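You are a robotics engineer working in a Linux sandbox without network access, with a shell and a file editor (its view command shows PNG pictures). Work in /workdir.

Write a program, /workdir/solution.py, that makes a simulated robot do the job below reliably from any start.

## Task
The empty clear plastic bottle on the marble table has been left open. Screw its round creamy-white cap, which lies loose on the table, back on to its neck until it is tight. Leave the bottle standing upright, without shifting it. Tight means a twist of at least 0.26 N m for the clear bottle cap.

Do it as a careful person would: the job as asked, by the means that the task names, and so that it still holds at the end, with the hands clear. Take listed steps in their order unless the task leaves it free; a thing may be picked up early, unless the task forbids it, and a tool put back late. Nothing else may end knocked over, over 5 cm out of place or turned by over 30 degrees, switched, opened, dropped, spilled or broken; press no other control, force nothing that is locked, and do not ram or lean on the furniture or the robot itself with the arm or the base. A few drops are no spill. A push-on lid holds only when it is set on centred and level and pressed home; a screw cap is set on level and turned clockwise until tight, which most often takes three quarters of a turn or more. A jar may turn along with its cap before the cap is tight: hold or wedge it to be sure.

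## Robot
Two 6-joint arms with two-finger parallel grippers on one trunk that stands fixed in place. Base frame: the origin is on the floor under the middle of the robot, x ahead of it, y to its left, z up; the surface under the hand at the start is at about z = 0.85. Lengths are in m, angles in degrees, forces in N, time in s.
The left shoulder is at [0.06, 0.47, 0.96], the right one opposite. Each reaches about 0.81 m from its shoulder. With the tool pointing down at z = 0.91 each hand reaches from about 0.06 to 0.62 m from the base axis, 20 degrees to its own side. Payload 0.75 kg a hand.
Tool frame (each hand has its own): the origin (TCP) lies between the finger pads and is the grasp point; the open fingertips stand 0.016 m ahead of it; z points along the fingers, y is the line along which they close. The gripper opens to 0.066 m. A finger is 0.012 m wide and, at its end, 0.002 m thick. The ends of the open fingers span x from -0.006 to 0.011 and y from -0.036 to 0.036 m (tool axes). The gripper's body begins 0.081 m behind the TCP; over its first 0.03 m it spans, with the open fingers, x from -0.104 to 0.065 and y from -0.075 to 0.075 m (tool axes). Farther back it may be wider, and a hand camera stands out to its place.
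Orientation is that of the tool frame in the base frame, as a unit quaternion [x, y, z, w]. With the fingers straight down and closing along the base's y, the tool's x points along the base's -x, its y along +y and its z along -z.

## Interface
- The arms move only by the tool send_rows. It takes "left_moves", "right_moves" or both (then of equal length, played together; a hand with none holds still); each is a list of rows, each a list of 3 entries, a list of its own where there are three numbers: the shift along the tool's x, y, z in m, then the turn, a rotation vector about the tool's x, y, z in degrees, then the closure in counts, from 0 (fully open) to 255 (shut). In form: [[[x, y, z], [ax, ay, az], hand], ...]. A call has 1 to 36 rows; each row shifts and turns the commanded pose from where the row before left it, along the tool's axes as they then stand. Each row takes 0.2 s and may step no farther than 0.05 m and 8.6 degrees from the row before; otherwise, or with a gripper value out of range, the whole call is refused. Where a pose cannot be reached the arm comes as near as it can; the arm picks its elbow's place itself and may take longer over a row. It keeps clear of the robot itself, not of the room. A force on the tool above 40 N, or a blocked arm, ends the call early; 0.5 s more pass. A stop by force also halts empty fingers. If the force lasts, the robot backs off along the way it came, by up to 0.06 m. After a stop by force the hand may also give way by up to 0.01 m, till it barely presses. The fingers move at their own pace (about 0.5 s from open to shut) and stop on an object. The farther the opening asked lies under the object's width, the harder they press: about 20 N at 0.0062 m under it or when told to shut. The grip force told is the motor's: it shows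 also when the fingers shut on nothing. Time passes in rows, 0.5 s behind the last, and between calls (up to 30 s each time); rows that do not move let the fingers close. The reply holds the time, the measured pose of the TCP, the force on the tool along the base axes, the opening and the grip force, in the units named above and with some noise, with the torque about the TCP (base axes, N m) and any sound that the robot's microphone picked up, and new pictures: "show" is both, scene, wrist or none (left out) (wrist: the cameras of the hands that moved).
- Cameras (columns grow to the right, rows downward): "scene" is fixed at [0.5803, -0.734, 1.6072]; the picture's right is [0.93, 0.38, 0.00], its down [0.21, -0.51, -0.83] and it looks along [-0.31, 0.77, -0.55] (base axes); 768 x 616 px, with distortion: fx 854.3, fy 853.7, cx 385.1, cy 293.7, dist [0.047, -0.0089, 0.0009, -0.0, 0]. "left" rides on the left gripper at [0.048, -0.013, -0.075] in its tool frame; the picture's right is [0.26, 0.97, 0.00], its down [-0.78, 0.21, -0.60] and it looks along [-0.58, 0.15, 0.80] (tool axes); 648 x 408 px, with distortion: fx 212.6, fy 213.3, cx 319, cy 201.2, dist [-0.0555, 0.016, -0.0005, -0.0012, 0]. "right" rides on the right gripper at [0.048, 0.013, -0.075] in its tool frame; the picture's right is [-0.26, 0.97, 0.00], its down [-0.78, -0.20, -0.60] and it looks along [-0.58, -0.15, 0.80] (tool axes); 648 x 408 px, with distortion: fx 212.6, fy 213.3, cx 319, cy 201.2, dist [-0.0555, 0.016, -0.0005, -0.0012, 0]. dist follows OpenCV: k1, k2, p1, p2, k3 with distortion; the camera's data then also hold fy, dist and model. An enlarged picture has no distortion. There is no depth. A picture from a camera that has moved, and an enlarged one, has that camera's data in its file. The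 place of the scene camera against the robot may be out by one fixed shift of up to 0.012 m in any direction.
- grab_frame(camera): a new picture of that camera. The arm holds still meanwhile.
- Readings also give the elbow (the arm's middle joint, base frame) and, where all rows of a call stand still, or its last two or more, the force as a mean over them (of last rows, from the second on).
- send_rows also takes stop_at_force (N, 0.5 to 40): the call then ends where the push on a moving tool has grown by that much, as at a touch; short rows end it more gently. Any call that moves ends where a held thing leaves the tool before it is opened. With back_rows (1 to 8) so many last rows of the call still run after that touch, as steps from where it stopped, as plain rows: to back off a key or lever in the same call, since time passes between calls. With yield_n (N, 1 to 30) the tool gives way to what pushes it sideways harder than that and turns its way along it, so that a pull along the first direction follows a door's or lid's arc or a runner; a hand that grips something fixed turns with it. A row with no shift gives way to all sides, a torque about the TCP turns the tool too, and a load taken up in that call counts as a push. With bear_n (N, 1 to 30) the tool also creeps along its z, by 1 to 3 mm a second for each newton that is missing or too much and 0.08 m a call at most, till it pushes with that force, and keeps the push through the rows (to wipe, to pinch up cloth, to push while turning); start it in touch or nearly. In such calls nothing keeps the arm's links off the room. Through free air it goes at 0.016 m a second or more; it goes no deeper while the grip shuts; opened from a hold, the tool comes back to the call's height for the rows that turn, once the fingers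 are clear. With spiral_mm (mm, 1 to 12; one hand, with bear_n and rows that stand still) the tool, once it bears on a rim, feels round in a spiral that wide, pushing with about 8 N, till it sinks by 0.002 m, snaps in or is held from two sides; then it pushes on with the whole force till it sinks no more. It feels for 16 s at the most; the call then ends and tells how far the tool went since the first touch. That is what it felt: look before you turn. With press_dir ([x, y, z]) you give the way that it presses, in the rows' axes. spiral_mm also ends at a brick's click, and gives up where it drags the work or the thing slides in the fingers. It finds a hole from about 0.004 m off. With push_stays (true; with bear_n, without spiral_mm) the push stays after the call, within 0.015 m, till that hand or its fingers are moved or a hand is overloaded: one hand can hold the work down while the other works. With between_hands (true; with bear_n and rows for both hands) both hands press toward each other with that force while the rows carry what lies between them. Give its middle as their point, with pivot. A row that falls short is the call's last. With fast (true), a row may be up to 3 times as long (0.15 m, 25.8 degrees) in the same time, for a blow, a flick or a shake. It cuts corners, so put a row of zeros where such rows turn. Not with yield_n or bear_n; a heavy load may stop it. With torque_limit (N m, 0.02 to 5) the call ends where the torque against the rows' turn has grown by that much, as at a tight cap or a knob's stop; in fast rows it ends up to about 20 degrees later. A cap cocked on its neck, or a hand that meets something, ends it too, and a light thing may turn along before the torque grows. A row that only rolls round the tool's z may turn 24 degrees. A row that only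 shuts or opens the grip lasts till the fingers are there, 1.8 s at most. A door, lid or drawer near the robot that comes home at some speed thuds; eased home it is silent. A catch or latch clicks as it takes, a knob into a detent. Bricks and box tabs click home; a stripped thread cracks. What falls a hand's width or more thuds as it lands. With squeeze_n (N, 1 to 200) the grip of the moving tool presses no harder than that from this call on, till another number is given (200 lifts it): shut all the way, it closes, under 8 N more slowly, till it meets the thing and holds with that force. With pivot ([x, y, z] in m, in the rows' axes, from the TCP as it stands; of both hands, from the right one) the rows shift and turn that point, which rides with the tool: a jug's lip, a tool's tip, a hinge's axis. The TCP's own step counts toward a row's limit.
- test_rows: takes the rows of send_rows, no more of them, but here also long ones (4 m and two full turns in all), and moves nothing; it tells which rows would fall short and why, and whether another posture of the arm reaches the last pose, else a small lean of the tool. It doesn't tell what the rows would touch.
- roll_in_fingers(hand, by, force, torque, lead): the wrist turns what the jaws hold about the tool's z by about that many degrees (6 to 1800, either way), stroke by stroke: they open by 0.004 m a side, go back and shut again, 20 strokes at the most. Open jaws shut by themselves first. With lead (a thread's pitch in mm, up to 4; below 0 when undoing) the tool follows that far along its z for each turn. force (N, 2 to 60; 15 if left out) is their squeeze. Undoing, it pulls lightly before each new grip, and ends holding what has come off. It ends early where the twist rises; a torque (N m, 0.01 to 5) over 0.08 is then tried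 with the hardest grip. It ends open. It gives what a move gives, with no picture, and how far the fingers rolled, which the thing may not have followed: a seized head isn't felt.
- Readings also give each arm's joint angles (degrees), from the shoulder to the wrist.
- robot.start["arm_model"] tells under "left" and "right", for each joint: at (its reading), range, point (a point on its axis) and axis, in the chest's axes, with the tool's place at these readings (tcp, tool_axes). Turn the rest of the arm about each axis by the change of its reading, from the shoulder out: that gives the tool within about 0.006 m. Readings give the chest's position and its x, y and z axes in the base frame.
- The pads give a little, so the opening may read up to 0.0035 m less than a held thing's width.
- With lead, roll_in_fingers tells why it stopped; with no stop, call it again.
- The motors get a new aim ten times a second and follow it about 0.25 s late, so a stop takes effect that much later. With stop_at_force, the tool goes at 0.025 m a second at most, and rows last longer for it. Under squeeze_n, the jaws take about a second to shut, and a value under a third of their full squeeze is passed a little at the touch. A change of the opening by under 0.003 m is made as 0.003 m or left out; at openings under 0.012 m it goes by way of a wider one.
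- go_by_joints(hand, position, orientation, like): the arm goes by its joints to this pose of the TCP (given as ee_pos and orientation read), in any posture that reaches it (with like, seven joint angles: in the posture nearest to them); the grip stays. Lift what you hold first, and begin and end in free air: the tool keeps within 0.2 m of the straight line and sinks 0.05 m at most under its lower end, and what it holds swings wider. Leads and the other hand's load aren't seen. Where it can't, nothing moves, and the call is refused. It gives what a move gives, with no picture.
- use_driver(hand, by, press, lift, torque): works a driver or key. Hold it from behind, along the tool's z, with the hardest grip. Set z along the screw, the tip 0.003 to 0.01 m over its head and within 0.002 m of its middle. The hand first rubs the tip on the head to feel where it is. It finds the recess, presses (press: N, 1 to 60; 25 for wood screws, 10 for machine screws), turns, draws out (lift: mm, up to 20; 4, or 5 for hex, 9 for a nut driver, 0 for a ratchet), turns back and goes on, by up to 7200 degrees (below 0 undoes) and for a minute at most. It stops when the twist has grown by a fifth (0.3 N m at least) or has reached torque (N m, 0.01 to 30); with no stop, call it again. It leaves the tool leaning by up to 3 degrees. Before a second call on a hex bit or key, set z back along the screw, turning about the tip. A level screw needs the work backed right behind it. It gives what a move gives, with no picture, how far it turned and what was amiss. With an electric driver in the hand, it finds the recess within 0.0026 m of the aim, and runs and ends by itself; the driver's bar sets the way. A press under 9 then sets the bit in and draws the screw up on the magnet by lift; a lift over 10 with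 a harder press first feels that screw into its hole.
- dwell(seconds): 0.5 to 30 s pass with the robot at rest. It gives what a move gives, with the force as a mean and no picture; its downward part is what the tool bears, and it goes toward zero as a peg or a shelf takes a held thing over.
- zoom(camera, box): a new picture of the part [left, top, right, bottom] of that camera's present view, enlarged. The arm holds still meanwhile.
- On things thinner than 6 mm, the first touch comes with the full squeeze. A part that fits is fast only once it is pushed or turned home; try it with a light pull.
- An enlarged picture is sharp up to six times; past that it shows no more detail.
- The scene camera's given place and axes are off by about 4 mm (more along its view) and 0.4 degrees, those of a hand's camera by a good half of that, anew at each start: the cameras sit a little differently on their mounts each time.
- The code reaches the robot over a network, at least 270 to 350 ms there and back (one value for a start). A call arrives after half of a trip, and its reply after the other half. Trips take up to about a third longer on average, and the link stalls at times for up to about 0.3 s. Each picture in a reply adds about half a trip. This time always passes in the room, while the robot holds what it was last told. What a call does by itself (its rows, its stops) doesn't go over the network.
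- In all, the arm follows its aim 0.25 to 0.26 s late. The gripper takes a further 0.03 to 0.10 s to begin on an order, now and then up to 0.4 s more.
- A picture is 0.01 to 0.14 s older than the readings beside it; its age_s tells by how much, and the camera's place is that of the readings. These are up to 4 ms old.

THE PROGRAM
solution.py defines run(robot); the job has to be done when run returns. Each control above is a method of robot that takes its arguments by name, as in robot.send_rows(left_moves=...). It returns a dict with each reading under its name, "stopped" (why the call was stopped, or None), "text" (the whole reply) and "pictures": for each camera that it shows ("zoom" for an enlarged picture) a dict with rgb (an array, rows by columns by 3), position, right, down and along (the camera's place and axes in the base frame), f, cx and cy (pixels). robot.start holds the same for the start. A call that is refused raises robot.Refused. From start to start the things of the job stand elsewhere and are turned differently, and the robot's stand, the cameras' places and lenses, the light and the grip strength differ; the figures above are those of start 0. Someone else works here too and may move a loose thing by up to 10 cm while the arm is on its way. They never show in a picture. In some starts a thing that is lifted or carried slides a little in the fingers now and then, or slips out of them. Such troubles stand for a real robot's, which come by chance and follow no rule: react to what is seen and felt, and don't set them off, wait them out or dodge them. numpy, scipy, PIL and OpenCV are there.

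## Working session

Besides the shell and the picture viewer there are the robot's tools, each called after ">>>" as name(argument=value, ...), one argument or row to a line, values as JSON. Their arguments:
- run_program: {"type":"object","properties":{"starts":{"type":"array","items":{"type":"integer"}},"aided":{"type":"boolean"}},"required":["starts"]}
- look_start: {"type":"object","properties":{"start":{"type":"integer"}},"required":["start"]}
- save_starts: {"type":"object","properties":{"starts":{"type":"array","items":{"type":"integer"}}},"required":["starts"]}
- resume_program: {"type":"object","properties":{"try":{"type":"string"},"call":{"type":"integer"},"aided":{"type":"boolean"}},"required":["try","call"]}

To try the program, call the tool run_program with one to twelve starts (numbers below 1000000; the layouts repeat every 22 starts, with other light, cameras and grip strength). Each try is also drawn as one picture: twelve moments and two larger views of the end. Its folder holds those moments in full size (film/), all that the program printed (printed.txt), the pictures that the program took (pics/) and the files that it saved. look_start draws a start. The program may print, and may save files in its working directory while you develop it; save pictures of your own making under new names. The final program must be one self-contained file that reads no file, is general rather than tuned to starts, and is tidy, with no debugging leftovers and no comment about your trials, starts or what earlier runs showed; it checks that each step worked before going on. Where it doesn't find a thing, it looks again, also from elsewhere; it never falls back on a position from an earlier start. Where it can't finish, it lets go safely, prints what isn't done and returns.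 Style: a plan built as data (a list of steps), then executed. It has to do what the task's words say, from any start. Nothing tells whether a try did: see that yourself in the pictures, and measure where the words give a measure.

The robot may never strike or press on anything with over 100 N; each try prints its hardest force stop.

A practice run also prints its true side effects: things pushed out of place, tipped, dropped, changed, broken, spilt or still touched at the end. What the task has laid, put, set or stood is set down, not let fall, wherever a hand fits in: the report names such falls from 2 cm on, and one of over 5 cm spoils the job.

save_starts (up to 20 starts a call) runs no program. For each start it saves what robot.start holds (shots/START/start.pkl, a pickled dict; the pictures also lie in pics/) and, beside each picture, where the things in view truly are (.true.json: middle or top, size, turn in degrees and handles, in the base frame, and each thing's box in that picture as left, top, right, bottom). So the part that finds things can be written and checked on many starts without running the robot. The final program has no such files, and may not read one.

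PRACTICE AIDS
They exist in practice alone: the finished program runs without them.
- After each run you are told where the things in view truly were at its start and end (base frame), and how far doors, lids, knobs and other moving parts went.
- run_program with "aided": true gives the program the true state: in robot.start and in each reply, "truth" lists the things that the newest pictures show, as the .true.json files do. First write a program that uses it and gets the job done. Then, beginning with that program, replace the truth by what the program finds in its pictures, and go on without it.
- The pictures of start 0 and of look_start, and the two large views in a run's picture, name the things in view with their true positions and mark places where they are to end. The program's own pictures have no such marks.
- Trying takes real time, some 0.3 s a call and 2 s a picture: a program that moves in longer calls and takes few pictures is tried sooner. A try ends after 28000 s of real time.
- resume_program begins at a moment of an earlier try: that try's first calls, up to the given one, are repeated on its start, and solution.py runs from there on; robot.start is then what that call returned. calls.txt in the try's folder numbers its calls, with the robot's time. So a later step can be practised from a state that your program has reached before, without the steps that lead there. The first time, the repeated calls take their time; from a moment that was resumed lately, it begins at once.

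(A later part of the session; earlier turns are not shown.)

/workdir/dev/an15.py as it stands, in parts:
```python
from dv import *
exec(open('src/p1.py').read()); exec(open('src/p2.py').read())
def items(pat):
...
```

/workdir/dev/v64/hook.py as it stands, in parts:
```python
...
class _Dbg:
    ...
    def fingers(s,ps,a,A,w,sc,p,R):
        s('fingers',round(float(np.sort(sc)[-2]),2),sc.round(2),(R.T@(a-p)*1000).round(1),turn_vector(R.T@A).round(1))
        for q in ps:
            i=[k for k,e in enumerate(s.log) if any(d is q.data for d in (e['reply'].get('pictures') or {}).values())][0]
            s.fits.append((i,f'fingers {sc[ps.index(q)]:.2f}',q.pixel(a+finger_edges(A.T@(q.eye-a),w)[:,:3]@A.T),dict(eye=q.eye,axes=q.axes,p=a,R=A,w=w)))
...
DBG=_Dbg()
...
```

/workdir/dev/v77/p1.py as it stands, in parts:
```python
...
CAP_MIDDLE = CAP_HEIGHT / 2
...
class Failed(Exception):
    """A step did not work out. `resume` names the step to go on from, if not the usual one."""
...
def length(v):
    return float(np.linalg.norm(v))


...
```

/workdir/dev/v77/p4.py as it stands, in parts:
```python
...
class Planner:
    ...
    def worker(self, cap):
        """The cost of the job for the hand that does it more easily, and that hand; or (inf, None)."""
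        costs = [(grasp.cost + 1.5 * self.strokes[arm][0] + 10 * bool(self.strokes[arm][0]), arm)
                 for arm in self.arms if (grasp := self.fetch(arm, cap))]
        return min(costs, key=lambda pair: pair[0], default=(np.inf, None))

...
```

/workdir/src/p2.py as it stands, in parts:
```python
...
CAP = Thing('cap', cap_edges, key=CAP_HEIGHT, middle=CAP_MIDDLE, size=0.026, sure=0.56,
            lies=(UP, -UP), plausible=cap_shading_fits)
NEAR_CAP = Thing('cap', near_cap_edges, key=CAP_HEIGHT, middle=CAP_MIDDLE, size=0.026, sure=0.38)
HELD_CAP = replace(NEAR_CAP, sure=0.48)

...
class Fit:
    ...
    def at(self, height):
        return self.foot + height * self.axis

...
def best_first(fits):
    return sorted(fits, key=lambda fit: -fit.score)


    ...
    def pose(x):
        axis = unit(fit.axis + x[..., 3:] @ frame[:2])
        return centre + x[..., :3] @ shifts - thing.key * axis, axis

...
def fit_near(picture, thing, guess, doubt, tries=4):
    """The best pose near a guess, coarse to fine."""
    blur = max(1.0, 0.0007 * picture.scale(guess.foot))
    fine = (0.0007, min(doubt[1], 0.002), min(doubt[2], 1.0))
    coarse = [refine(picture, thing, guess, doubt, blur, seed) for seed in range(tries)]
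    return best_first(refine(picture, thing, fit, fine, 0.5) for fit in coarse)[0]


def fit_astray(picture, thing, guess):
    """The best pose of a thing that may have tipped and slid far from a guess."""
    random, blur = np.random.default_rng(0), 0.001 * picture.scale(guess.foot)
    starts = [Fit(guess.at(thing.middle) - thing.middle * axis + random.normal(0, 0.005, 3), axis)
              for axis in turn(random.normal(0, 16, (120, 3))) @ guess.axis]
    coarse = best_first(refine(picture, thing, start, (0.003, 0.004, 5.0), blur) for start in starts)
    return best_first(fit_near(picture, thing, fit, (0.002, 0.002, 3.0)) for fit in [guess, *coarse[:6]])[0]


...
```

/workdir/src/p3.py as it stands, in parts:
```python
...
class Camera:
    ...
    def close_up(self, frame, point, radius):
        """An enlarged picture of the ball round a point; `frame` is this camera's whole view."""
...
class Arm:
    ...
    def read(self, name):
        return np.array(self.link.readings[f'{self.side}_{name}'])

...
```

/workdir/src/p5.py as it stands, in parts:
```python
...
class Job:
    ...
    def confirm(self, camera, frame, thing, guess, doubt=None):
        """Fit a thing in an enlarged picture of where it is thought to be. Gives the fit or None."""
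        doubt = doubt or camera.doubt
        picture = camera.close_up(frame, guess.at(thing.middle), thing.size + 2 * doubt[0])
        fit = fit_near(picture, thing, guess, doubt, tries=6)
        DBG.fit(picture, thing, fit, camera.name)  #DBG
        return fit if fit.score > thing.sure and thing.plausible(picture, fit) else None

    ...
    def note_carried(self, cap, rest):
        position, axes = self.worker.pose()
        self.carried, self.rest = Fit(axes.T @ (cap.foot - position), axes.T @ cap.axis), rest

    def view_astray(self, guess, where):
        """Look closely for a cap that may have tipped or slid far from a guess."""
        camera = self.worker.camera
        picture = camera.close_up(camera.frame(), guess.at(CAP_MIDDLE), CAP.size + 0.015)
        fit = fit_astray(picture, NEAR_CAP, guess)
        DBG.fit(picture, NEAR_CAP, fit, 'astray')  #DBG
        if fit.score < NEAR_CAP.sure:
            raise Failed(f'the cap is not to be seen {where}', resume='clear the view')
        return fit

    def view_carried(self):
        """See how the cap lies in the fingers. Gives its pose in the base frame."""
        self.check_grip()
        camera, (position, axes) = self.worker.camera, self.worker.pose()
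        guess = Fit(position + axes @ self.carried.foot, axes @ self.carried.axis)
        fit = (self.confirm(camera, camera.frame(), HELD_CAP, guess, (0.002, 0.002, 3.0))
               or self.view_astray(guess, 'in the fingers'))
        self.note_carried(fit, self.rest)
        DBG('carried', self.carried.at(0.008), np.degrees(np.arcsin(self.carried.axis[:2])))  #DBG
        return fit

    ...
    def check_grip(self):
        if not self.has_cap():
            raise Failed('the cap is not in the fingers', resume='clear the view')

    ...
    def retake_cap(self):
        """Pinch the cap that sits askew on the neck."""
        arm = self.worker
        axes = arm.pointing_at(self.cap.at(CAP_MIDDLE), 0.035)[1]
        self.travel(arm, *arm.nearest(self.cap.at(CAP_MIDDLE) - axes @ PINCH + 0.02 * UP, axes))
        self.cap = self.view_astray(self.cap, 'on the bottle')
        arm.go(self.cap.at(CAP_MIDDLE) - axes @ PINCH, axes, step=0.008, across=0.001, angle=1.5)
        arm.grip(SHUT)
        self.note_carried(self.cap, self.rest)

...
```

```bash
cd /workdir && python - <<'P'
import re
s=open('src/p5.py').read()
old=s[s.index("    def view_astray(self, guess, where):"):s.index("        self.note_carried(fit, self.rest)\n")]
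new='''    def view_loose_cap(self, guess, doubt, where):
        """Look closely at a cap that should be near a guess, but may have tipped or slid far from it."""
        camera = self.worker.camera
        frame = camera.frame()
        if fit := self.confirm(camera, frame, LOOSE_CAP, guess, doubt):
            return fit
        picture = camera.close_up(frame, guess.at(CAP_MIDDLE), CAP.size + 0.015)
        fit = fit_astray(picture, NEAR_CAP, guess)
        DBG.fit(picture, NEAR_CAP, fit, 'astray')  #DBG
        if fit.score < NEAR_CAP.sure:
            raise Failed(f'the cap is not to be seen {where}', resume='clear the view')
        return fit

    def view_carried(self):
        """See how the cap lies in the fingers. Gives its pose in the base frame."""
        self.check_grip()
        position, axes = self.worker.pose()
        guess = Fit(position + axes @ self.carried.foot, axes @ self.carried.axis)
        fit = self.view_loose_cap(guess, (0.002, 0.002, 3.0), 'in the fingers')
'''
s=s.replace(old,new)
assert s.count("self.view_astray(self.cap, 'on the bottle')")==2
s=s.replace("self.view_astray(self.cap, 'on the bottle')","self.view_loose_cap(self.cap, (0.004, 0.004, 3.0), 'on the bottle')")
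open('src/p5.py','w').write(s)
s=open('src/p2.py').read()
s=s.replace("HELD_CAP = replace","LOOSE_CAP = replace")
old='''    return best_first(fit_near(picture, thing, fit, (0.002, 0.002, 3.0)) for fit in [guess, *coarse[:6]])[0]
'''
new='''    fits = [fit_near(picture, thing, fit, (0.002, 0.002, 3.0)) for fit in [guess, *coarse[:6]]]
    return max(fits, key=lambda fit: fit.score - 0.15 * length(fit.axis - guess.axis))
'''
assert old in s
s=s.replace(old,new).replace('''"""The best pose of a thing that may have tipped and slid far from a guess."""''','''"""The best pose of a thing that may have tipped and slid far from a guess; of like ones, the least tipped."""''')
open('src/p2.py','w').write(s)
P
grep -n "HELD_CAP\|view_astray" src/*.py; dev/mk x11; python dev/t9.py
```

```text
1784 solution.py
077_start162 135 [0.57] 23.0 [ 0.7  1.3 -0.2] 1.9
077_start162 144 [0.56] 24.0 [4.  5.3 3.9] 1.7
077_start162 151 [0.56] 24.0 [4.1 5.  3.6] 1.7
077_start162 165 [0.57] 24.0 [3.9 5.  3.4] 1.7
072_start145 123 [0.59] 3.0 [  0.6  -1.  -16. ] 1.8
074_start134 132 [0.39] 2.0 [2.5 3.9 3.5] 2.0
074_start134 145 [0.31] 6.0 [-0.2 -2.2 -0.6] 2.2
```

>>> resume_program(
  try="087_start130",
  call=222,
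  aided=true,
)

```text
start 130: the program ran to its end; ended at 484 s after 122 calls; force stops 0; side effects: none; picture: runs/088_start130/film.png
truly, at the start (base frame, m): clear bottle middle [0.395, 0.004, 0.906], turned 99.0 degrees; clear bottle cap middle [0.47, 0.11, 0.858], turned -90.0 degrees; scale tare button middle [0.544, 0.165, 0.869], slid to -0.0 (shut 0.0, open 0.002); clean paper cup middle [0.55, 0.4, 0.892], turned -80.0 degrees; scale middle [0.63, 0.22, 0.859], turned -90.0 degrees; clean paper cup middle [0.54, 0.495, 0.892], turned -125.0 degrees; steel plate middle [0.583, -0.103, 0.864], turned -90.0 degrees; steel plate middle [0.583, -0.102, 0.86], turned -90.0 degrees; short stirring stick middle [0.55, -0.269, 0.896], turned -3.0 degrees; mint-stained paper cup middle [0.544, -0.266, 0.892], turned -90.0 degrees; clean stirring stick middle [0.675, 0.42, 0.855], turned -88.0 degrees; clean stirring stick middle [0.693, 0.417, 0.855], turned -90.0 degrees
truly, at the end (base frame, m): clear bottle middle [0.423, -0.056, 0.906], turned 99.0 degrees; clear bottle cap middle [0.423, -0.056, 0.957], turned -36.0 degrees; clean paper cup middle [0.55, 0.4, 0.892], turned -80.0 degrees; short stirring stick middle [0.55, -0.269, 0.896], turned -3.0 degrees; scale tare button middle [0.544, 0.165, 0.869], slid to -0.0 (shut 0.0, open 0.002); mint-stained paper cup middle [0.544, -0.266, 0.892], turned -90.0 degrees; clean paper cup middle [0.54, 0.495, 0.892], turned -125.0 degrees
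truly, parts that move: scale tare button slides from 0 (shut) to 2 (open) mm: -0 at the start, -0 to -0 on the way, -0 at the end
/workdir/runs/063_start130/k9.pkl 23.600000000000012
```

>>> resume_program(
  try="077_start162",
  call=137,
  aided=true,
)

```text
start 162: the program ran to its end; ended at 342 s after 123 calls; force stops 0; side effects: none; picture: runs/089_start162/film.png
truly, at the start (base frame, m): clear bottle middle [0.251, -0.014, 0.906], turned -170.0 degrees; clear bottle cap middle [0.47, 0.01, 0.858], turned -90.0 degrees; scale tare button middle [0.544, 0.065, 0.869], slid to -0.0 (shut 0.0, open 0.002); steel plate middle [0.583, -0.203, 0.864], turned -90.0 degrees; steel plate middle [0.583, -0.202, 0.86], turned -90.0 degrees; mint-stained paper cup middle [0.545, -0.366, 0.892], turned -90.0 degrees; clean paper cup middle [0.55, 0.3, 0.892], turned -80.0 degrees; scale middle [0.63, 0.12, 0.859], turned -90.0 degrees; purple-stained paper cup middle [0.643, -0.333, 0.892], turned -90.0 degrees; clean paper cup middle [0.54, 0.395, 0.892], turned -125.0 degrees
truly, at the end (base frame, m): clear bottle middle [0.309, -0.032, 0.906], turned -169.0 degrees; clear bottle cap middle [0.309, -0.032, 0.957], turned 2.0 degrees; clean paper cup middle [0.55, 0.3, 0.892], turned -80.0 degrees; clean paper cup middle [0.54, 0.395, 0.892], turned -125.0 degrees; mint-stained paper cup middle [0.545, -0.366, 0.892], turned -90.0 degrees; clean paper cup middle [0.55, 0.49, 0.892], turned -40.0 degrees; scale tare button middle [0.544, 0.065, 0.869], slid to -0.0 (shut 0.0, open 0.002)
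truly, parts that move: scale tare button slides from 0 (shut) to 2 (open) mm: -0 at the start, -0 to -0 on the way, -0 at the end
/workdir/runs/077_start162/k9.pkl 3.000000000000022
FAILED see that the cap sits level : the cap sits askew
```

```bash
cd /workdir && grep -v -e settle -e travel -e 'T turned' runs/088*/log.txt | cut -c1-170 | head -40; dev/mk x1
```

```text
[221] == see that the cap sits level 309.4
[223] stroke 12 118.15047958499093 68.15047958499093
[226] fit cap right 0.68 [ 0.4231 -0.0608  0.948 ] [0.6 1.3] [ 2.2 -2.7 -4. ]
[226] == screw the cap tight 315.5
[228] stroke 12 118.15047958499093 68.15047958499093
[231] fit cap right 0.66 [ 0.4234 -0.0608  0.9474] [1.3 1.2] [ 1.6 -2.7 -4.6]
[234] fit cap right 0.6 [ 0.4237 -0.0612  0.9477] [-0.4  0.9] [ 1.7 -3.  -4.3]
[239] T before regrip tle[0.422, -0.057, 0.906] y99.0 t0 cap[0.422, -0.058, 0.96] y-111.0 t0
[247] fit cap right 0.59 [ 0.4241 -0.061   0.9476] [0.3 0.9] [ 2.1 -3.8 -4.4]
[252] T before regrip tle[0.422, -0.057, 0.906] y99.0 t0 cap[0.422, -0.057, 0.96] y-159.0 t0
[260] fit cap right 0.63 [ 0.4246 -0.0604  0.9471] [0.1 1.3] [ 1.6 -3.2 -3.9]
[262] T before regrip tle[0.423, -0.057, 0.906] y99.0 t0 cap[0.423, -0.057, 0.959] y153.0 t0
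[270] fit cap right 0.59 [ 0.4254 -0.0601  0.9466] [0.7 1.5] [ 2.5 -3.9 -4.4]
[273] T before regrip tle[0.423, -0.056, 0.906] y99.0 t0 cap[0.423, -0.056, 0.959] y105.0 t0
[281] fit cap right 0.59 [ 0.4262 -0.0593  0.9461] [-0.5  1.5] [ 2.1 -3.1 -3.9]
[290] T before regrip tle[0.424, -0.056, 0.906] y100.0 t0 cap[0.424, -0.056, 0.958] y57.0 t0
[298] fit cap right 0.57 [ 0.4268 -0.0584  0.9456] [-0.   1.1] [ 1.8 -3.3 -4.4]
[307] T before regrip tle[0.425, -0.055, 0.906] y100.0 t0 cap[0.425, -0.055, 0.958] y10.0 t0
[325] fit cap right 0.54 [ 0.4277 -0.058   0.9452] [0.5 1.6] [ 1.8 -3.8 -3.8]
[326] T before regrip tle[0.426, -0.054, 0.906] y100.0 t0 cap[0.426, -0.054, 0.957] y-36.0 t0
[330] == let go 461.1
[332] T worker up tle[0.425, -0.055, 0.906] y99.0 t0 cap[0.425, -0.055, 0.957] y-37.0 t0
[333] T holder open [ 0.429  -0.0483  0.9287] 0.0657 tle[0.424, -0.055, 0.906] y99.0 t0 cap[0.424, -0.055, 0.957] y-36.0 t0
[335] T holder up [ 0.4322 -0.0472  0.9437] [ 4.3 -7.8 -4. ] tle[0.423, -0.056, 0.906] y99.0 t0 cap[0.423, -0.056, 0.957] y-36.0 t0
[337] T holder out tle[0.423, -0.056, 0.906] y99.0 t0 cap[0.423, -0.056, 0.957] y-36.0 t0
[337] == check the result 472.9
[339] fit cap right 0.51 [ 0.4245 -0.0585  0.9443] [1.  1.6] [ 1.6 -2.3 -4.7]
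[339] == withdraw the hands 472.9
[343] by joints [ 51.0496 -18.9757  98.3152  -6.3696  98.9382   3.9104] [ 51.2518 -17.6104  99.0501  -6.2202  98.6934   3.563 ] 484.1
[343] T end tle[0.423, -0.056, 0.906] y99.0 t0 cap[0.423, -0.056, 0.957] y-36.0 t0
1773 solution.py
```

>>> run_program(
  starts=[174,176,177,178,179,180,181,182,183,184,185,186],
)

```text
start 174: the program ran to its end; ended at 351 s after 263 calls; force stops 0; side effects: none; picture: runs/090_start174/film.png
truly, at the start (base frame, m): clear bottle middle [0.395, 0.004, 0.906], turned 99.0 degrees; clear bottle cap middle [0.47, 0.11, 0.858], turned -90.0 degrees; scale tare button middle [0.544, 0.165, 0.869], slid to -0.0 (shut 0.0, open 0.002); steel plate middle [0.583, -0.103, 0.864], turned -90.0 degrees; short stirring stick middle [0.55, -0.269, 0.896], turned -3.0 degrees; mint-stained paper cup middle [0.544, -0.266, 0.892], turned -90.0 degrees; steel plate middle [0.583, -0.102, 0.86], turned -90.0 degrees; purple-stained paper cup middle [0.643, -0.233, 0.892], turned -90.0 degrees; scale middle [0.63, 0.22, 0.859], turned -90.0 degrees
truly, at the end (base frame, m): clear bottle middle [0.4, 0.003, 0.906], turned 98.0 degrees; clear bottle cap middle [0.4, 0.003, 0.957], turned -40.0 degrees; short stirring stick middle [0.55, -0.269, 0.896], turned -3.0 degrees; mint-stained paper cup middle [0.544, -0.266, 0.892], turned -90.0 degrees; clean paper cup middle [0.55, 0.4, 0.892], turned -80.0 degrees; scale tare button middle [0.544, 0.165, 0.869], slid to -0.0 (shut 0.0, open 0.002); clean paper cup middle [0.54, 0.495, 0.892], turned -125.0 degrees
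truly, parts that move: scale tare button slides from 0 (shut) to 2 (open) mm: -0 at the start, -0 to -0 on the way, -0 at the end
The cap is tight on the upright bottle.

start 176: the program ran to its end; ended at 293 s after 211 calls; force stops 0; side effects: none; picture: runs/090_start176/film.png
truly, at the start (base frame, m): clear bottle middle [0.27, 0.092, 0.906], turned -170.0 degrees; clear bottle cap middle [0.47, 0.06, 0.858], turned -90.0 degrees; clean paper cup middle [0.55, 0.35, 0.892], turned -80.0 degrees; clean paper cup middle [0.54, 0.445, 0.892], turned -125.0 degrees; scale middle [0.63, 0.17, 0.859], turned -90.0 degrees; steel plate middle [0.583, -0.153, 0.864], turned -90.0 degrees; steel plate middle [0.583, -0.152, 0.86], turned -90.0 degrees; mint-stained paper cup middle [0.544, -0.316, 0.892], turned -90.0 degrees; clean stirring stick middle [0.675, 0.37, 0.855], turned -88.0 degrees; clean paper cup middle [0.55, 0.54, 0.892], turned -40.0 degrees; clean stirring stick middle [0.693, 0.367, 0.855], turned -90.0 degrees; clean stirring stick middle [0.711, 0.372, 0.855], turned -92.0 degrees
truly, at the end (base frame, m): clear bottle middle [0.274, 0.094, 0.906], turned -170.0 degrees; clear bottle cap middle [0.274, 0.094, 0.957], turned -13.0 degrees; mint-stained paper cup middle [0.544, -0.316, 0.892], turned -90.0 degrees; clean paper cup middle [0.55, 0.35, 0.892], turned -80.0 degrees; clean paper cup middle [0.54, 0.445, 0.892], turned -125.0 degrees; scale tare button middle [0.544, 0.115, 0.869], slid to -0.0 (shut 0.0, open 0.002); steel plate middle [0.583, -0.153, 0.864], turned -90.0 degrees; steel plate middle [0.583, -0.152, 0.86], turned -90.0 degrees
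truly, parts that move: scale tare button slides from 0 (shut) to 2 (open) mm: -0 at the start, -0 to -0 on the way, -0 at the end
The cap is tight on the upright bottle.

start 177: the program ran to its end; ended at 282 s after 216 calls; force stops 0; side effects: none; picture: runs/090_start177/film.png
truly, at the start (base frame, m): clear bottle middle [0.268, -0.018, 0.906], turned -8.0 degrees; clear bottle cap middle [0.47, -0.04, 0.858], turned -90.0 degrees; scale tare button middle [0.544, 0.015, 0.869], slid to -0.0 (shut 0.0, open 0.002); steel plate middle [0.583, -0.253, 0.864], turned -90.0 degrees; steel plate middle [0.583, -0.252, 0.86], turned -90.0 degrees; clean paper cup middle [0.55, 0.25, 0.892], turned -80.0 degrees; short stirring stick middle [0.55, -0.419, 0.896], turned -3.0 degrees; mint-stained paper cup middle [0.544, -0.416, 0.892], turned -90.0 degrees; clean paper cup middle [0.54, 0.345, 0.892], turned -125.0 degrees; scale middle [0.63, 0.07, 0.859], turned -90.0 degrees; purple-stained paper cup middle [0.643, -0.383, 0.892], turned -90.0 degrees
truly, at the end (base frame, m): clear bottle middle [0.305, -0.107, 0.906], turned -9.0 degrees; clear bottle cap middle [0.305, -0.107, 0.957], turned -4.0 degrees; clean paper cup middle [0.54, 0.345, 0.892], turned -125.0 degrees; clean paper cup middle [0.55, 0.25, 0.892], turned -80.0 degrees; short stirring stick middle [0.55, -0.419, 0.896], turned -3.0 degrees; mint-stained paper cup middle [0.544, -0.416, 0.892], turned -90.0 degrees; clean paper cup middle [0.55, 0.44, 0.892], turned -40.0 degrees; steel plate middle [0.583, -0.253, 0.864], turned -90.0 degrees; steel plate middle [0.583, -0.252, 0.86], turned -90.0 degrees
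truly, parts that move: scale tare button slides from 0 (shut) to 2 (open) mm: -0 at the start, -0 to -0 on the way, -0 at the end
Could not find the bottle: the bottle is not where it was.
The cap is tight on the upright bottle.

start 178: the program ran to its end; ended at 270 s after 200 calls; force stops 0; side effects: none; picture: runs/090_start178/film.png
truly, at the start (base frame, m): clear bottle middle [0.288, -0.084, 0.906], turned -102.0 degrees; clear bottle cap middle [0.47, 0.06, 0.858], turned -90.0 degrees; scale tare button middle [0.544, 0.115, 0.869], slid to -0.0 (shut 0.0, open 0.002); short stirring stick middle [0.55, -0.319, 0.896], turned -3.0 degrees; mint-stained paper cup middle [0.545, -0.316, 0.892], turned -90.0 degrees; steel plate middle [0.583, -0.153, 0.864], turned -90.0 degrees; steel plate middle [0.583, -0.152, 0.86], turned -90.0 degrees; purple-stained paper cup middle [0.643, -0.283, 0.892], turned -90.0 degrees; scale middle [0.63, 0.17, 0.859], turned -90.0 degrees; clean paper cup middle [0.55, 0.35, 0.892], turned -80.0 degrees; orange-stained paper cup middle [0.637, -0.356, 0.892], turned -90.0 degrees
truly, at the end (base frame, m): clear bottle middle [0.292, -0.085, 0.906], turned -102.0 degrees; clear bottle cap middle [0.292, -0.085, 0.957], turned -2.0 degrees; clean paper cup middle [0.55, 0.35, 0.892], turned -80.0 degrees; mint-stained paper cup middle [0.545, -0.316, 0.892], turned -90.0 degrees; clean paper cup middle [0.54, 0.445, 0.892], turned -125.0 degrees; scale tare button middle [0.544, 0.115, 0.869], slid to -0.0 (shut 0.0, open 0.002)
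truly, parts that move: scale tare button slides from 0 (shut) to 2 (open) mm: -0 at the start, -0 to -0 on the way, -0 at the end
The cap is tight on the upright bottle.

start 179: the program ran to its end; ended at 278 s after 204 calls; force stops 0; side effects: none; picture: runs/090_start179/film.png
truly, at the start (base frame, m): clear bottle middle [0.425, -0.131, 0.906], turned 148.0 degrees; clear bottle cap middle [0.52, -0.04, 0.858], turned -90.0 degrees; scale tare button middle [0.594, 0.015, 0.869], slid to -0.0 (shut 0.0, open 0.002); short stirring stick middle [0.6, -0.419, 0.896], turned -3.0 degrees; mint-stained paper cup middle [0.594, -0.416, 0.892], turned -90.0 degrees; clean paper cup middle [0.6, 0.25, 0.892], turned -80.0 degrees; steel plate middle [0.633, -0.253, 0.864], turned -90.0 degrees; steel plate middle [0.633, -0.252, 0.86], turned -90.0 degrees; clean paper cup middle [0.59, 0.345, 0.892], turned -125.0 degrees; scale middle [0.68, 0.07, 0.859], turned -90.0 degrees
truly, at the end (base frame, m): clear bottle middle [0.429, -0.131, 0.906], turned 148.0 degrees; clear bottle cap middle [0.429, -0.131, 0.957], turned -37.0 degrees; clean paper cup middle [0.59, 0.345, 0.892], turned -125.0 degrees; clean paper cup middle [0.6, 0.25, 0.892], turned -80.0 degrees
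truly, parts that move: scale tare button slides from 0 (shut) to 2 (open) mm: -0 at the start, -0 to -0 on the way, -0 at the end
The cap is tight on the upright bottle.

start 180: the program ran to its end; ended at 270 s after 203 calls; force stops 0; side effects: none; picture: runs/090_start180/film.png
truly, at the start (base frame, m): clear bottle middle [0.365, 0.073, 0.906], turned 77.0 degrees; clear bottle cap middle [0.47, 0.06, 0.858], turned -90.0 degrees; scale tare button middle [0.544, 0.115, 0.869], slid to -0.0 (shut 0.0, open 0.002); clean paper cup middle [0.55, 0.35, 0.892], turned -80.0 degrees; scale middle [0.63, 0.17, 0.859], turned -90.0 degrees; steel plate middle [0.583, -0.153, 0.864], turned -90.0 degrees; steel plate middle [0.583, -0.152, 0.86], turned -90.0 degrees; mint-stained paper cup middle [0.544, -0.316, 0.892], turned -90.0 degrees; short stirring stick middle [0.55, -0.319, 0.896], turned -3.0 degrees
truly, at the end (base frame, m): clear bottle middle [0.37, 0.073, 0.906], turned 77.0 degrees; clear bottle cap middle [0.37, 0.073, 0.957], turned -7.0 degrees; mint-stained paper cup middle [0.544, -0.316, 0.892], turned -90.0 degrees; clean paper cup middle [0.55, 0.35, 0.892], turned -80.0 degrees; clean paper cup middle [0.54, 0.445, 0.892], turned -125.0 degrees; scale tare button middle [0.544, 0.115, 0.869], slid to -0.0 (shut 0.0, open 0.002); steel plate middle [0.583, -0.153, 0.864], turned -90.0 degrees; steel plate middle [0.583, -0.152, 0.86], turned -90.0 degrees
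truly, parts that move: scale tare button slides from 0 (shut) to 2 (open) mm: -0 at the start, -0 to -0 on the way, -0 at the end
The cap is tight on the upright bottle.

start 181: the program ran to its end; ended at 289 s after 210 calls; force stops 0; side effects: none; picture: runs/090_start181/film.png
truly, at the start (base frame, m): clear bottle middle [0.354, -0.072, 0.906], turned 2.0 degrees; clear bottle cap middle [0.47, -0.04, 0.858], turned -90.0 degrees; short stirring stick middle [0.55, -0.419, 0.896], turned -3.0 degrees; mint-stained paper cup middle [0.544, -0.416, 0.892], turned -90.0 degrees; steel plate middle [0.583, -0.253, 0.864], turned -90.0 degrees; steel plate middle [0.583, -0.252, 0.86], turned -90.0 degrees; scale tare button middle [0.544, 0.015, 0.869], slid to -0.0 (shut 0.0, open 0.002); purple-stained paper cup middle [0.643, -0.383, 0.892], turned -90.0 degrees; orange-stained paper cup middle [0.637, -0.456, 0.892], turned -90.0 degrees; clean paper cup middle [0.55, 0.25, 0.892], turned -80.0 degrees; marbled stirring stick middle [0.691, -0.424, 0.906], turned 157.0 degrees; pink-smeared stirring stick middle [0.726, -0.351, 0.913], turned 161.0 degrees; scale middle [0.63, 0.07, 0.859], turned -90.0 degrees; pink-stained paper cup middle [0.703, -0.424, 0.892], turned -90.0 degrees; mint-stained stirring stick middle [0.745, -0.378, 0.91], turned -60.0 degrees; two-tone paper cup middle [0.743, -0.363, 0.892], turned -90.0 degrees
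truly, at the end (base frame, m): clear bottle middle [0.352, -0.077, 0.906], turned 1.0 degrees; clear bottle cap middle [0.352, -0.077, 0.957], turned -24.0 degrees; clean paper cup middle [0.54, 0.345, 0.892], turned -125.0 degrees; clean paper cup middle [0.55, 0.25, 0.892], turned -80.0 degrees; short stirring stick middle [0.55, -0.419, 0.896], turned -3.0 degrees; mint-stained paper cup middle [0.544, -0.416, 0.892], turned -90.0 degrees; clean paper cup middle [0.55, 0.44, 0.892], turned -40.0 degrees; steel plate middle [0.583, -0.253, 0.864], turned -90.0 degrees; steel plate middle [0.583, -0.252, 0.86], turned -90.0 degrees
truly, parts that move: scale tare button slides from 0 (shut) to 2 (open) mm: -0 at the start, -0 to -0 on the way, -0 at the end
The cap is tight on the upright bottle.

start 182: the program ran to its end; ended at 260 s after 196 calls; force stops 0; side effects: none; picture: runs/090_start182/film.png
truly, at the start (base frame, m): clear bottle middle [0.372, 0.06, 0.906], turned -43.0 degrees; clear bottle cap middle [0.52, 0.01, 0.858], turned -90.0 degrees; scale tare button middle [0.594, 0.065, 0.869], slid to -0.0 (shut 0.0, open 0.002); clean paper cup middle [0.6, 0.3, 0.892], turned -80.0 degrees; steel plate middle [0.633, -0.203, 0.864], turned -90.0 degrees; clean paper cup middle [0.59, 0.395, 0.892], turned -125.0 degrees; steel plate middle [0.633, -0.202, 0.86], turned -90.0 degrees
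truly, at the end (base frame, m): clear bottle middle [0.372, 0.062, 0.906], turned -44.0 degrees; clear bottle cap middle [0.372, 0.062, 0.957], turned -7.0 degrees; short stirring stick middle [0.6, -0.369, 0.896], turned -3.0 degrees; mint-stained paper cup middle [0.594, -0.366, 0.892], turned -90.0 degrees; clean paper cup middle [0.6, 0.3, 0.892], turned -80.0 degrees; clean paper cup middle [0.59, 0.395, 0.892], turned -125.0 degrees
truly, parts that move: scale tare button slides from 0 (shut) to 2 (open) mm: -0 at the start, -0 to -0 on the way, -0 at the end
The cap is tight on the upright bottle.

start 183: the program ran to its end; ended at 304 s after 227 calls; force stops 0; side effects: none; picture: runs/090_start183/film.png
truly, at the start (base frame, m): clear bottle middle [0.313, -0.14, 0.906], turned -13.0 degrees; clear bottle cap middle [0.52, -0.04, 0.858], turned -90.0 degrees; short stirring stick middle [0.6, -0.419, 0.896], turned -3.0 degrees; mint-stained paper cup middle [0.595, -0.416, 0.892], turned -90.0 degrees; steel plate middle [0.633, -0.253, 0.864], turned -90.0 degrees; steel plate middle [0.633, -0.252, 0.86], turned -90.0 degrees; scale tare button middle [0.594, 0.015, 0.869], slid to -0.0 (shut 0.0, open 0.002); purple-stained paper cup middle [0.693, -0.383, 0.892], turned -90.0 degrees; clean paper cup middle [0.6, 0.25, 0.892], turned -80.0 degrees; orange-stained paper cup middle [0.687, -0.456, 0.892], turned -90.0 degrees
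truly, at the end (base frame, m): clear bottle middle [0.314, -0.141, 0.906], turned -16.0 degrees; clear bottle cap middle [0.314, -0.141, 0.957], turned 14.0 degrees; clean paper cup middle [0.59, 0.345, 0.892], turned -125.0 degrees; clean paper cup middle [0.6, 0.25, 0.892], turned -80.0 degrees; short stirring stick middle [0.6, -0.419, 0.896], turned -3.0 degrees; mint-stained paper cup middle [0.595, -0.416, 0.892], turned -90.0 degrees; clean paper cup middle [0.6, 0.44, 0.892], turned -40.0 degrees
truly, parts that move: scale tare button slides from 0 (shut) to 2 (open) mm: -0 at the start, -0 to -0 on the way, -0 at the end
The cap is tight on the upright bottle.

start 184: the program ran to its end; ended at 297 s after 211 calls; force stops 0; side effects: none; picture: runs/090_start184/film.png
truly, at the start (base frame, m): clear bottle middle [0.251, -0.014, 0.906], turned -170.0 degrees; clear bottle cap middle [0.47, 0.01, 0.858], turned -90.0 degrees; scale tare button middle [0.544, 0.065, 0.869], slid to -0.0 (shut 0.0, open 0.002); steel plate middle [0.583, -0.203, 0.864], turned -90.0 degrees; steel plate middle [0.583, -0.202, 0.86], turned -90.0 degrees; clean paper cup middle [0.55, 0.3, 0.892], turned -80.0 degrees; mint-stained paper cup middle [0.544, -0.366, 0.892], turned -90.0 degrees; short stirring stick middle [0.55, -0.369, 0.896], turned -3.0 degrees; scale middle [0.63, 0.12, 0.859], turned -90.0 degrees; clean paper cup middle [0.54, 0.395, 0.892], turned -125.0 degrees
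truly, at the end (base frame, m): clear bottle middle [0.254, -0.013, 0.906], turned -170.0 degrees; clear bottle cap middle [0.254, -0.013, 0.957], turned -27.0 degrees; clean paper cup middle [0.55, 0.3, 0.892], turned -80.0 degrees; clean paper cup middle [0.54, 0.395, 0.892], turned -125.0 degrees; short stirring stick middle [0.55, -0.369, 0.896], turned -3.0 degrees; mint-stained paper cup middle [0.544, -0.366, 0.892], turned -90.0 degrees; clean paper cup middle [0.55, 0.49, 0.892], turned -40.0 degrees; steel plate middle [0.583, -0.203, 0.864], turned -90.0 degrees; steel plate middle [0.583, -0.202, 0.86], turned -90.0 degrees
truly, parts that move: scale tare button slides from 0 (shut) to 2 (open) mm: -0 at the start, -0 to -0 on the way, -0 at the end
The cap is tight on the upright bottle.

start 185: the program ran to its end; ended at 286 s after 208 calls; force stops 0; side effects: none; picture: runs/090_start185/film.png
truly, at the start (base frame, m): clear bottle middle [0.281, -0.053, 0.906], turned 28.0 degrees; clear bottle cap middle [0.47, 0.06, 0.858], turned -90.0 degrees; scale tare button middle [0.544, 0.115, 0.869], slid to -0.0 (shut 0.0, open 0.002); steel plate middle [0.583, -0.153, 0.864], turned -90.0 degrees; steel plate middle [0.583, -0.152, 0.86], turned -90.0 degrees; mint-stained paper cup middle [0.545, -0.316, 0.892], turned -90.0 degrees; short stirring stick middle [0.55, -0.319, 0.896], turned -3.0 degrees; clean paper cup middle [0.55, 0.35, 0.892], turned -80.0 degrees; scale middle [0.63, 0.17, 0.859], turned -90.0 degrees
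truly, at the end (base frame, m): clear bottle middle [0.281, -0.055, 0.906], turned 28.0 degrees; clear bottle cap middle [0.281, -0.055, 0.957], turned 10.0 degrees; clean paper cup middle [0.55, 0.35, 0.892], turned -80.0 degrees; short stirring stick middle [0.55, -0.319, 0.896], turned -3.0 degrees; mint-stained paper cup middle [0.545, -0.316, 0.892], turned -90.0 degrees; clean paper cup middle [0.54, 0.445, 0.892], turned -125.0 degrees; scale tare button middle [0.544, 0.115, 0.869], slid to -0.0 (shut 0.0, open 0.002)
truly, parts that move: scale tare button slides from 0 (shut) to 2 (open) mm: -0 at the start, -0 to -0 on the way, -0 at the end
The cap is tight on the upright bottle.

start 186: the program ran to its end; ended at 283 s after 203 calls; force stops 0; side effects: none; picture: runs/090_start186/film.png
truly, at the start (base frame, m): clear bottle middle [0.357, 0.051, 0.906], turned 88.0 degrees; clear bottle cap middle [0.47, 0.01, 0.858], turned -90.0 degrees; scale tare button middle [0.544, 0.065, 0.869], slid to -0.0 (shut 0.0, open 0.002); clean paper cup middle [0.55, 0.3, 0.892], turned -80.0 degrees; clean paper cup middle [0.54, 0.395, 0.892], turned -125.0 degrees; scale middle [0.63, 0.12, 0.859], turned -90.0 degrees; steel plate middle [0.583, -0.203, 0.864], turned -90.0 degrees; steel plate middle [0.583, -0.202, 0.86], turned -90.0 degrees; mint-stained paper cup middle [0.544, -0.366, 0.892], turned -90.0 degrees
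truly, at the end (base frame, m): clear bottle middle [0.361, 0.054, 0.906], turned 87.0 degrees; clear bottle cap middle [0.361, 0.054, 0.957], turned -5.0 degrees; mint-stained paper cup middle [0.544, -0.366, 0.892], turned -90.0 degrees; clean paper cup middle [0.55, 0.3, 0.892], turned -80.0 degrees; clean paper cup middle [0.54, 0.395, 0.892], turned -125.0 degrees; steel plate middle [0.583, -0.203, 0.864], turned -90.0 degrees; steel plate middle [0.583, -0.202, 0.86], turned -90.0 degrees
truly, parts that move: scale tare button slides from 0 (shut) to 2 (open) mm: -0 at the start, -0 to -0 on the way, -0 at the end
The cap is tight on the upright bottle.
```

```bash
cd /workdir && cp -r src dev/v90 && cat dev/sm.py | head -30; grep -c FAILED runs/090*/log.txt | tr '\n' ' '; echo; for d in runs/090*; do echo -n "$d "; grep 'T turned' $d/log.txt | tail -1 | cut -c1-60; done; grep -h astray runs/090*/log.txt; grep -h "scene shift" runs/090*/log.txt | tr '\n' ' '
```

```text
import sys,glob,re,pickle,numpy as np
for d in sorted(glob.glob(f'/workdir/runs/{sys.argv[1]}*'),key=lambda d:int(d.split('start')[1])):
    try: T=open(d+'/log.txt').read().split('\n')
    except Exception: continue
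    def tr(l):
        m=re.search(r'tle\[(.*?)\] y(\S+) t(\d+) cap\[(.*?)\] y(\S+) t(\d+)',l)
        return (np.array(eval(m[1])),float(m[2]),int(m[3]),np.array(eval(m[4])),float(m[5]),int(m[6])) if m else None
    o=[d.split('/')[-1]]; b0=None; y0=None; tw=[]
    for l in T:
        t=tr(l); w=l.split()
        if ' fingers ' in l: o.append('F'+w[2])
        if 'T before grip' in l and t and b0 is None: b0=t[0]
        if 'light grip' in l: o.append(f'w{float(w[4])*1000:.0f}')
        if ' grasp ' in l: o.append('g'+','.join(re.findall(r'-?\d+',l.split('grasp')[1].replace('. ',' ').replace('.]',']'))[:1]+re.findall(r'(\d+)\. ?\]',l)))
        if 'T set down' in l: o.append('SETDOWN')
        if ' travel ' in l and w[3]!='0': o.append('^'+w[3])
        if 'T miss' in l and t: m=np.array(l.split('miss [')[1].split(']')[0].split(),float); o.append(f'({np.hypot(*m[:2]):.1f},{m[2]:.0f})'); piv=l.split('piv')[1].split()[0]
        if l.endswith('] down'): o.append('v')
        if l.endswith('] spiral'): o.append('@')
        if l.endswith('] recentre'): o.append('c')
        if 'left the tool' in l: o.append('!!LEFT'+w[0])
        if 'T hover' in l and t: o.append('hov'+str(((t[3]-t[0]-[0,0,.068])*1000).round().astype(int).tolist()).replace(' ','')+f't{t[5]}')
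        if 0 and 'T down' in l or 0 and 'T spiral' in l: o.append(f'{w[2][0]}{float(w[3])*1000:.0f}'+(f'/{(t[3][2]-t[0][2])*1000+48:.0f}t{t[5]}' if t else ''))
        if 'T released' in l and t: y0=t[4]-t[1]; o.append(f'rel t{t[5]} p{piv}')
        if ' stroke ' in l: o.append('lean'+w[2])
        if 'T over' in l and t: o.append(f'ov{t[3][2]}')
        if 'T pressed' in l: o.append(f'P{float(w[3])*1000:.0f}')
        if 'T holder open' in l and t and b0 is not None: o.append(f'open sh{np.linalg.norm(t[0]-b0)*1000:.0f}')
        if 'T turned' in l: wl=w[10]
        if 'T turned' in l: tw.append((w[3],w[7]))
runs/090_start174/log.txt:0 runs/090_start176/log.txt:0 runs/090_start177/log.txt:1 runs/090_start178/log.txt:0 runs/090_start179/log.txt:0 runs/090_start180/log.txt:0 runs/090_start181/log.txt:0 runs/090_start182/log.txt:0 runs/090_start183/log.txt:0 runs/090_start184/log.txt:0 runs/090_start185/log.txt:0 runs/090_start186/log.txt:0 
runs/090_start174 [249] T turned 310 torque 0.59 twist 0.46 holder -0.41 w0.05
runs/090_start176 [197] T turned 268 torque 0.59 twist 0.51 holder -0.45 w0.05
runs/090_start177 [202] T turned 283 torque 0.56 twist 0.48 holder -0.45 w0.05
runs/090_start178 [186] T turned 283 torque 0.62 twist 0.53 holder -0.38 w0.05
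runs/090_start179 [189] T turned 267 torque 0.59 twist 0.53 holder -0.37 w0.04
runs/090_start180 [188] T turned 268 torque 0.58 twist 0.49 holder -0.48 w0.05
runs/090_start181 [196] T turned 284 torque 0.54 twist 0.46 holder -0.38 w0.04
runs/090_start182 [182] T turned 272 torque 0.56 twist 0.47 holder -0.48 w0.05
runs/090_start183 [212] T turned 268 torque 0.53 twist 0.46 holder -0.32 w0.05
runs/090_start184 [197] T turned 268 torque 0.54 twist 0.46 holder -0.43 w0.05
runs/090_start185 [193] T turned 272 torque 0.62 twist 0.54 holder -0.45 w0.05
runs/090_start186 [189] T turned 284 torque 0.60 twist 0.50 holder -0.42 w0.04
[31] scene shift [0. 0. 0.] [19] scene shift [-0.0074 -0.0006  0.    ] [33] scene shift [ 0.0026 -0.0073  0.    ] [15] scene shift [0. 0. 0.] [19] scene shift [ 0.015  -0.0001  0.    ] [19] scene shift [0.0034 0.0131 0.    ] [15] scene shift [0. 0. 0.] [19] scene shift [0.0048 0.0152 0.    ] [19] scene shift [-0.0093 -0.0134  0.    ] [19] scene shift [0.0072 0.0003 0.    ] [19] scene shift [-0.0044 -0.0034  0.    ] [15] scene shift [0. 0. 0.] 
```

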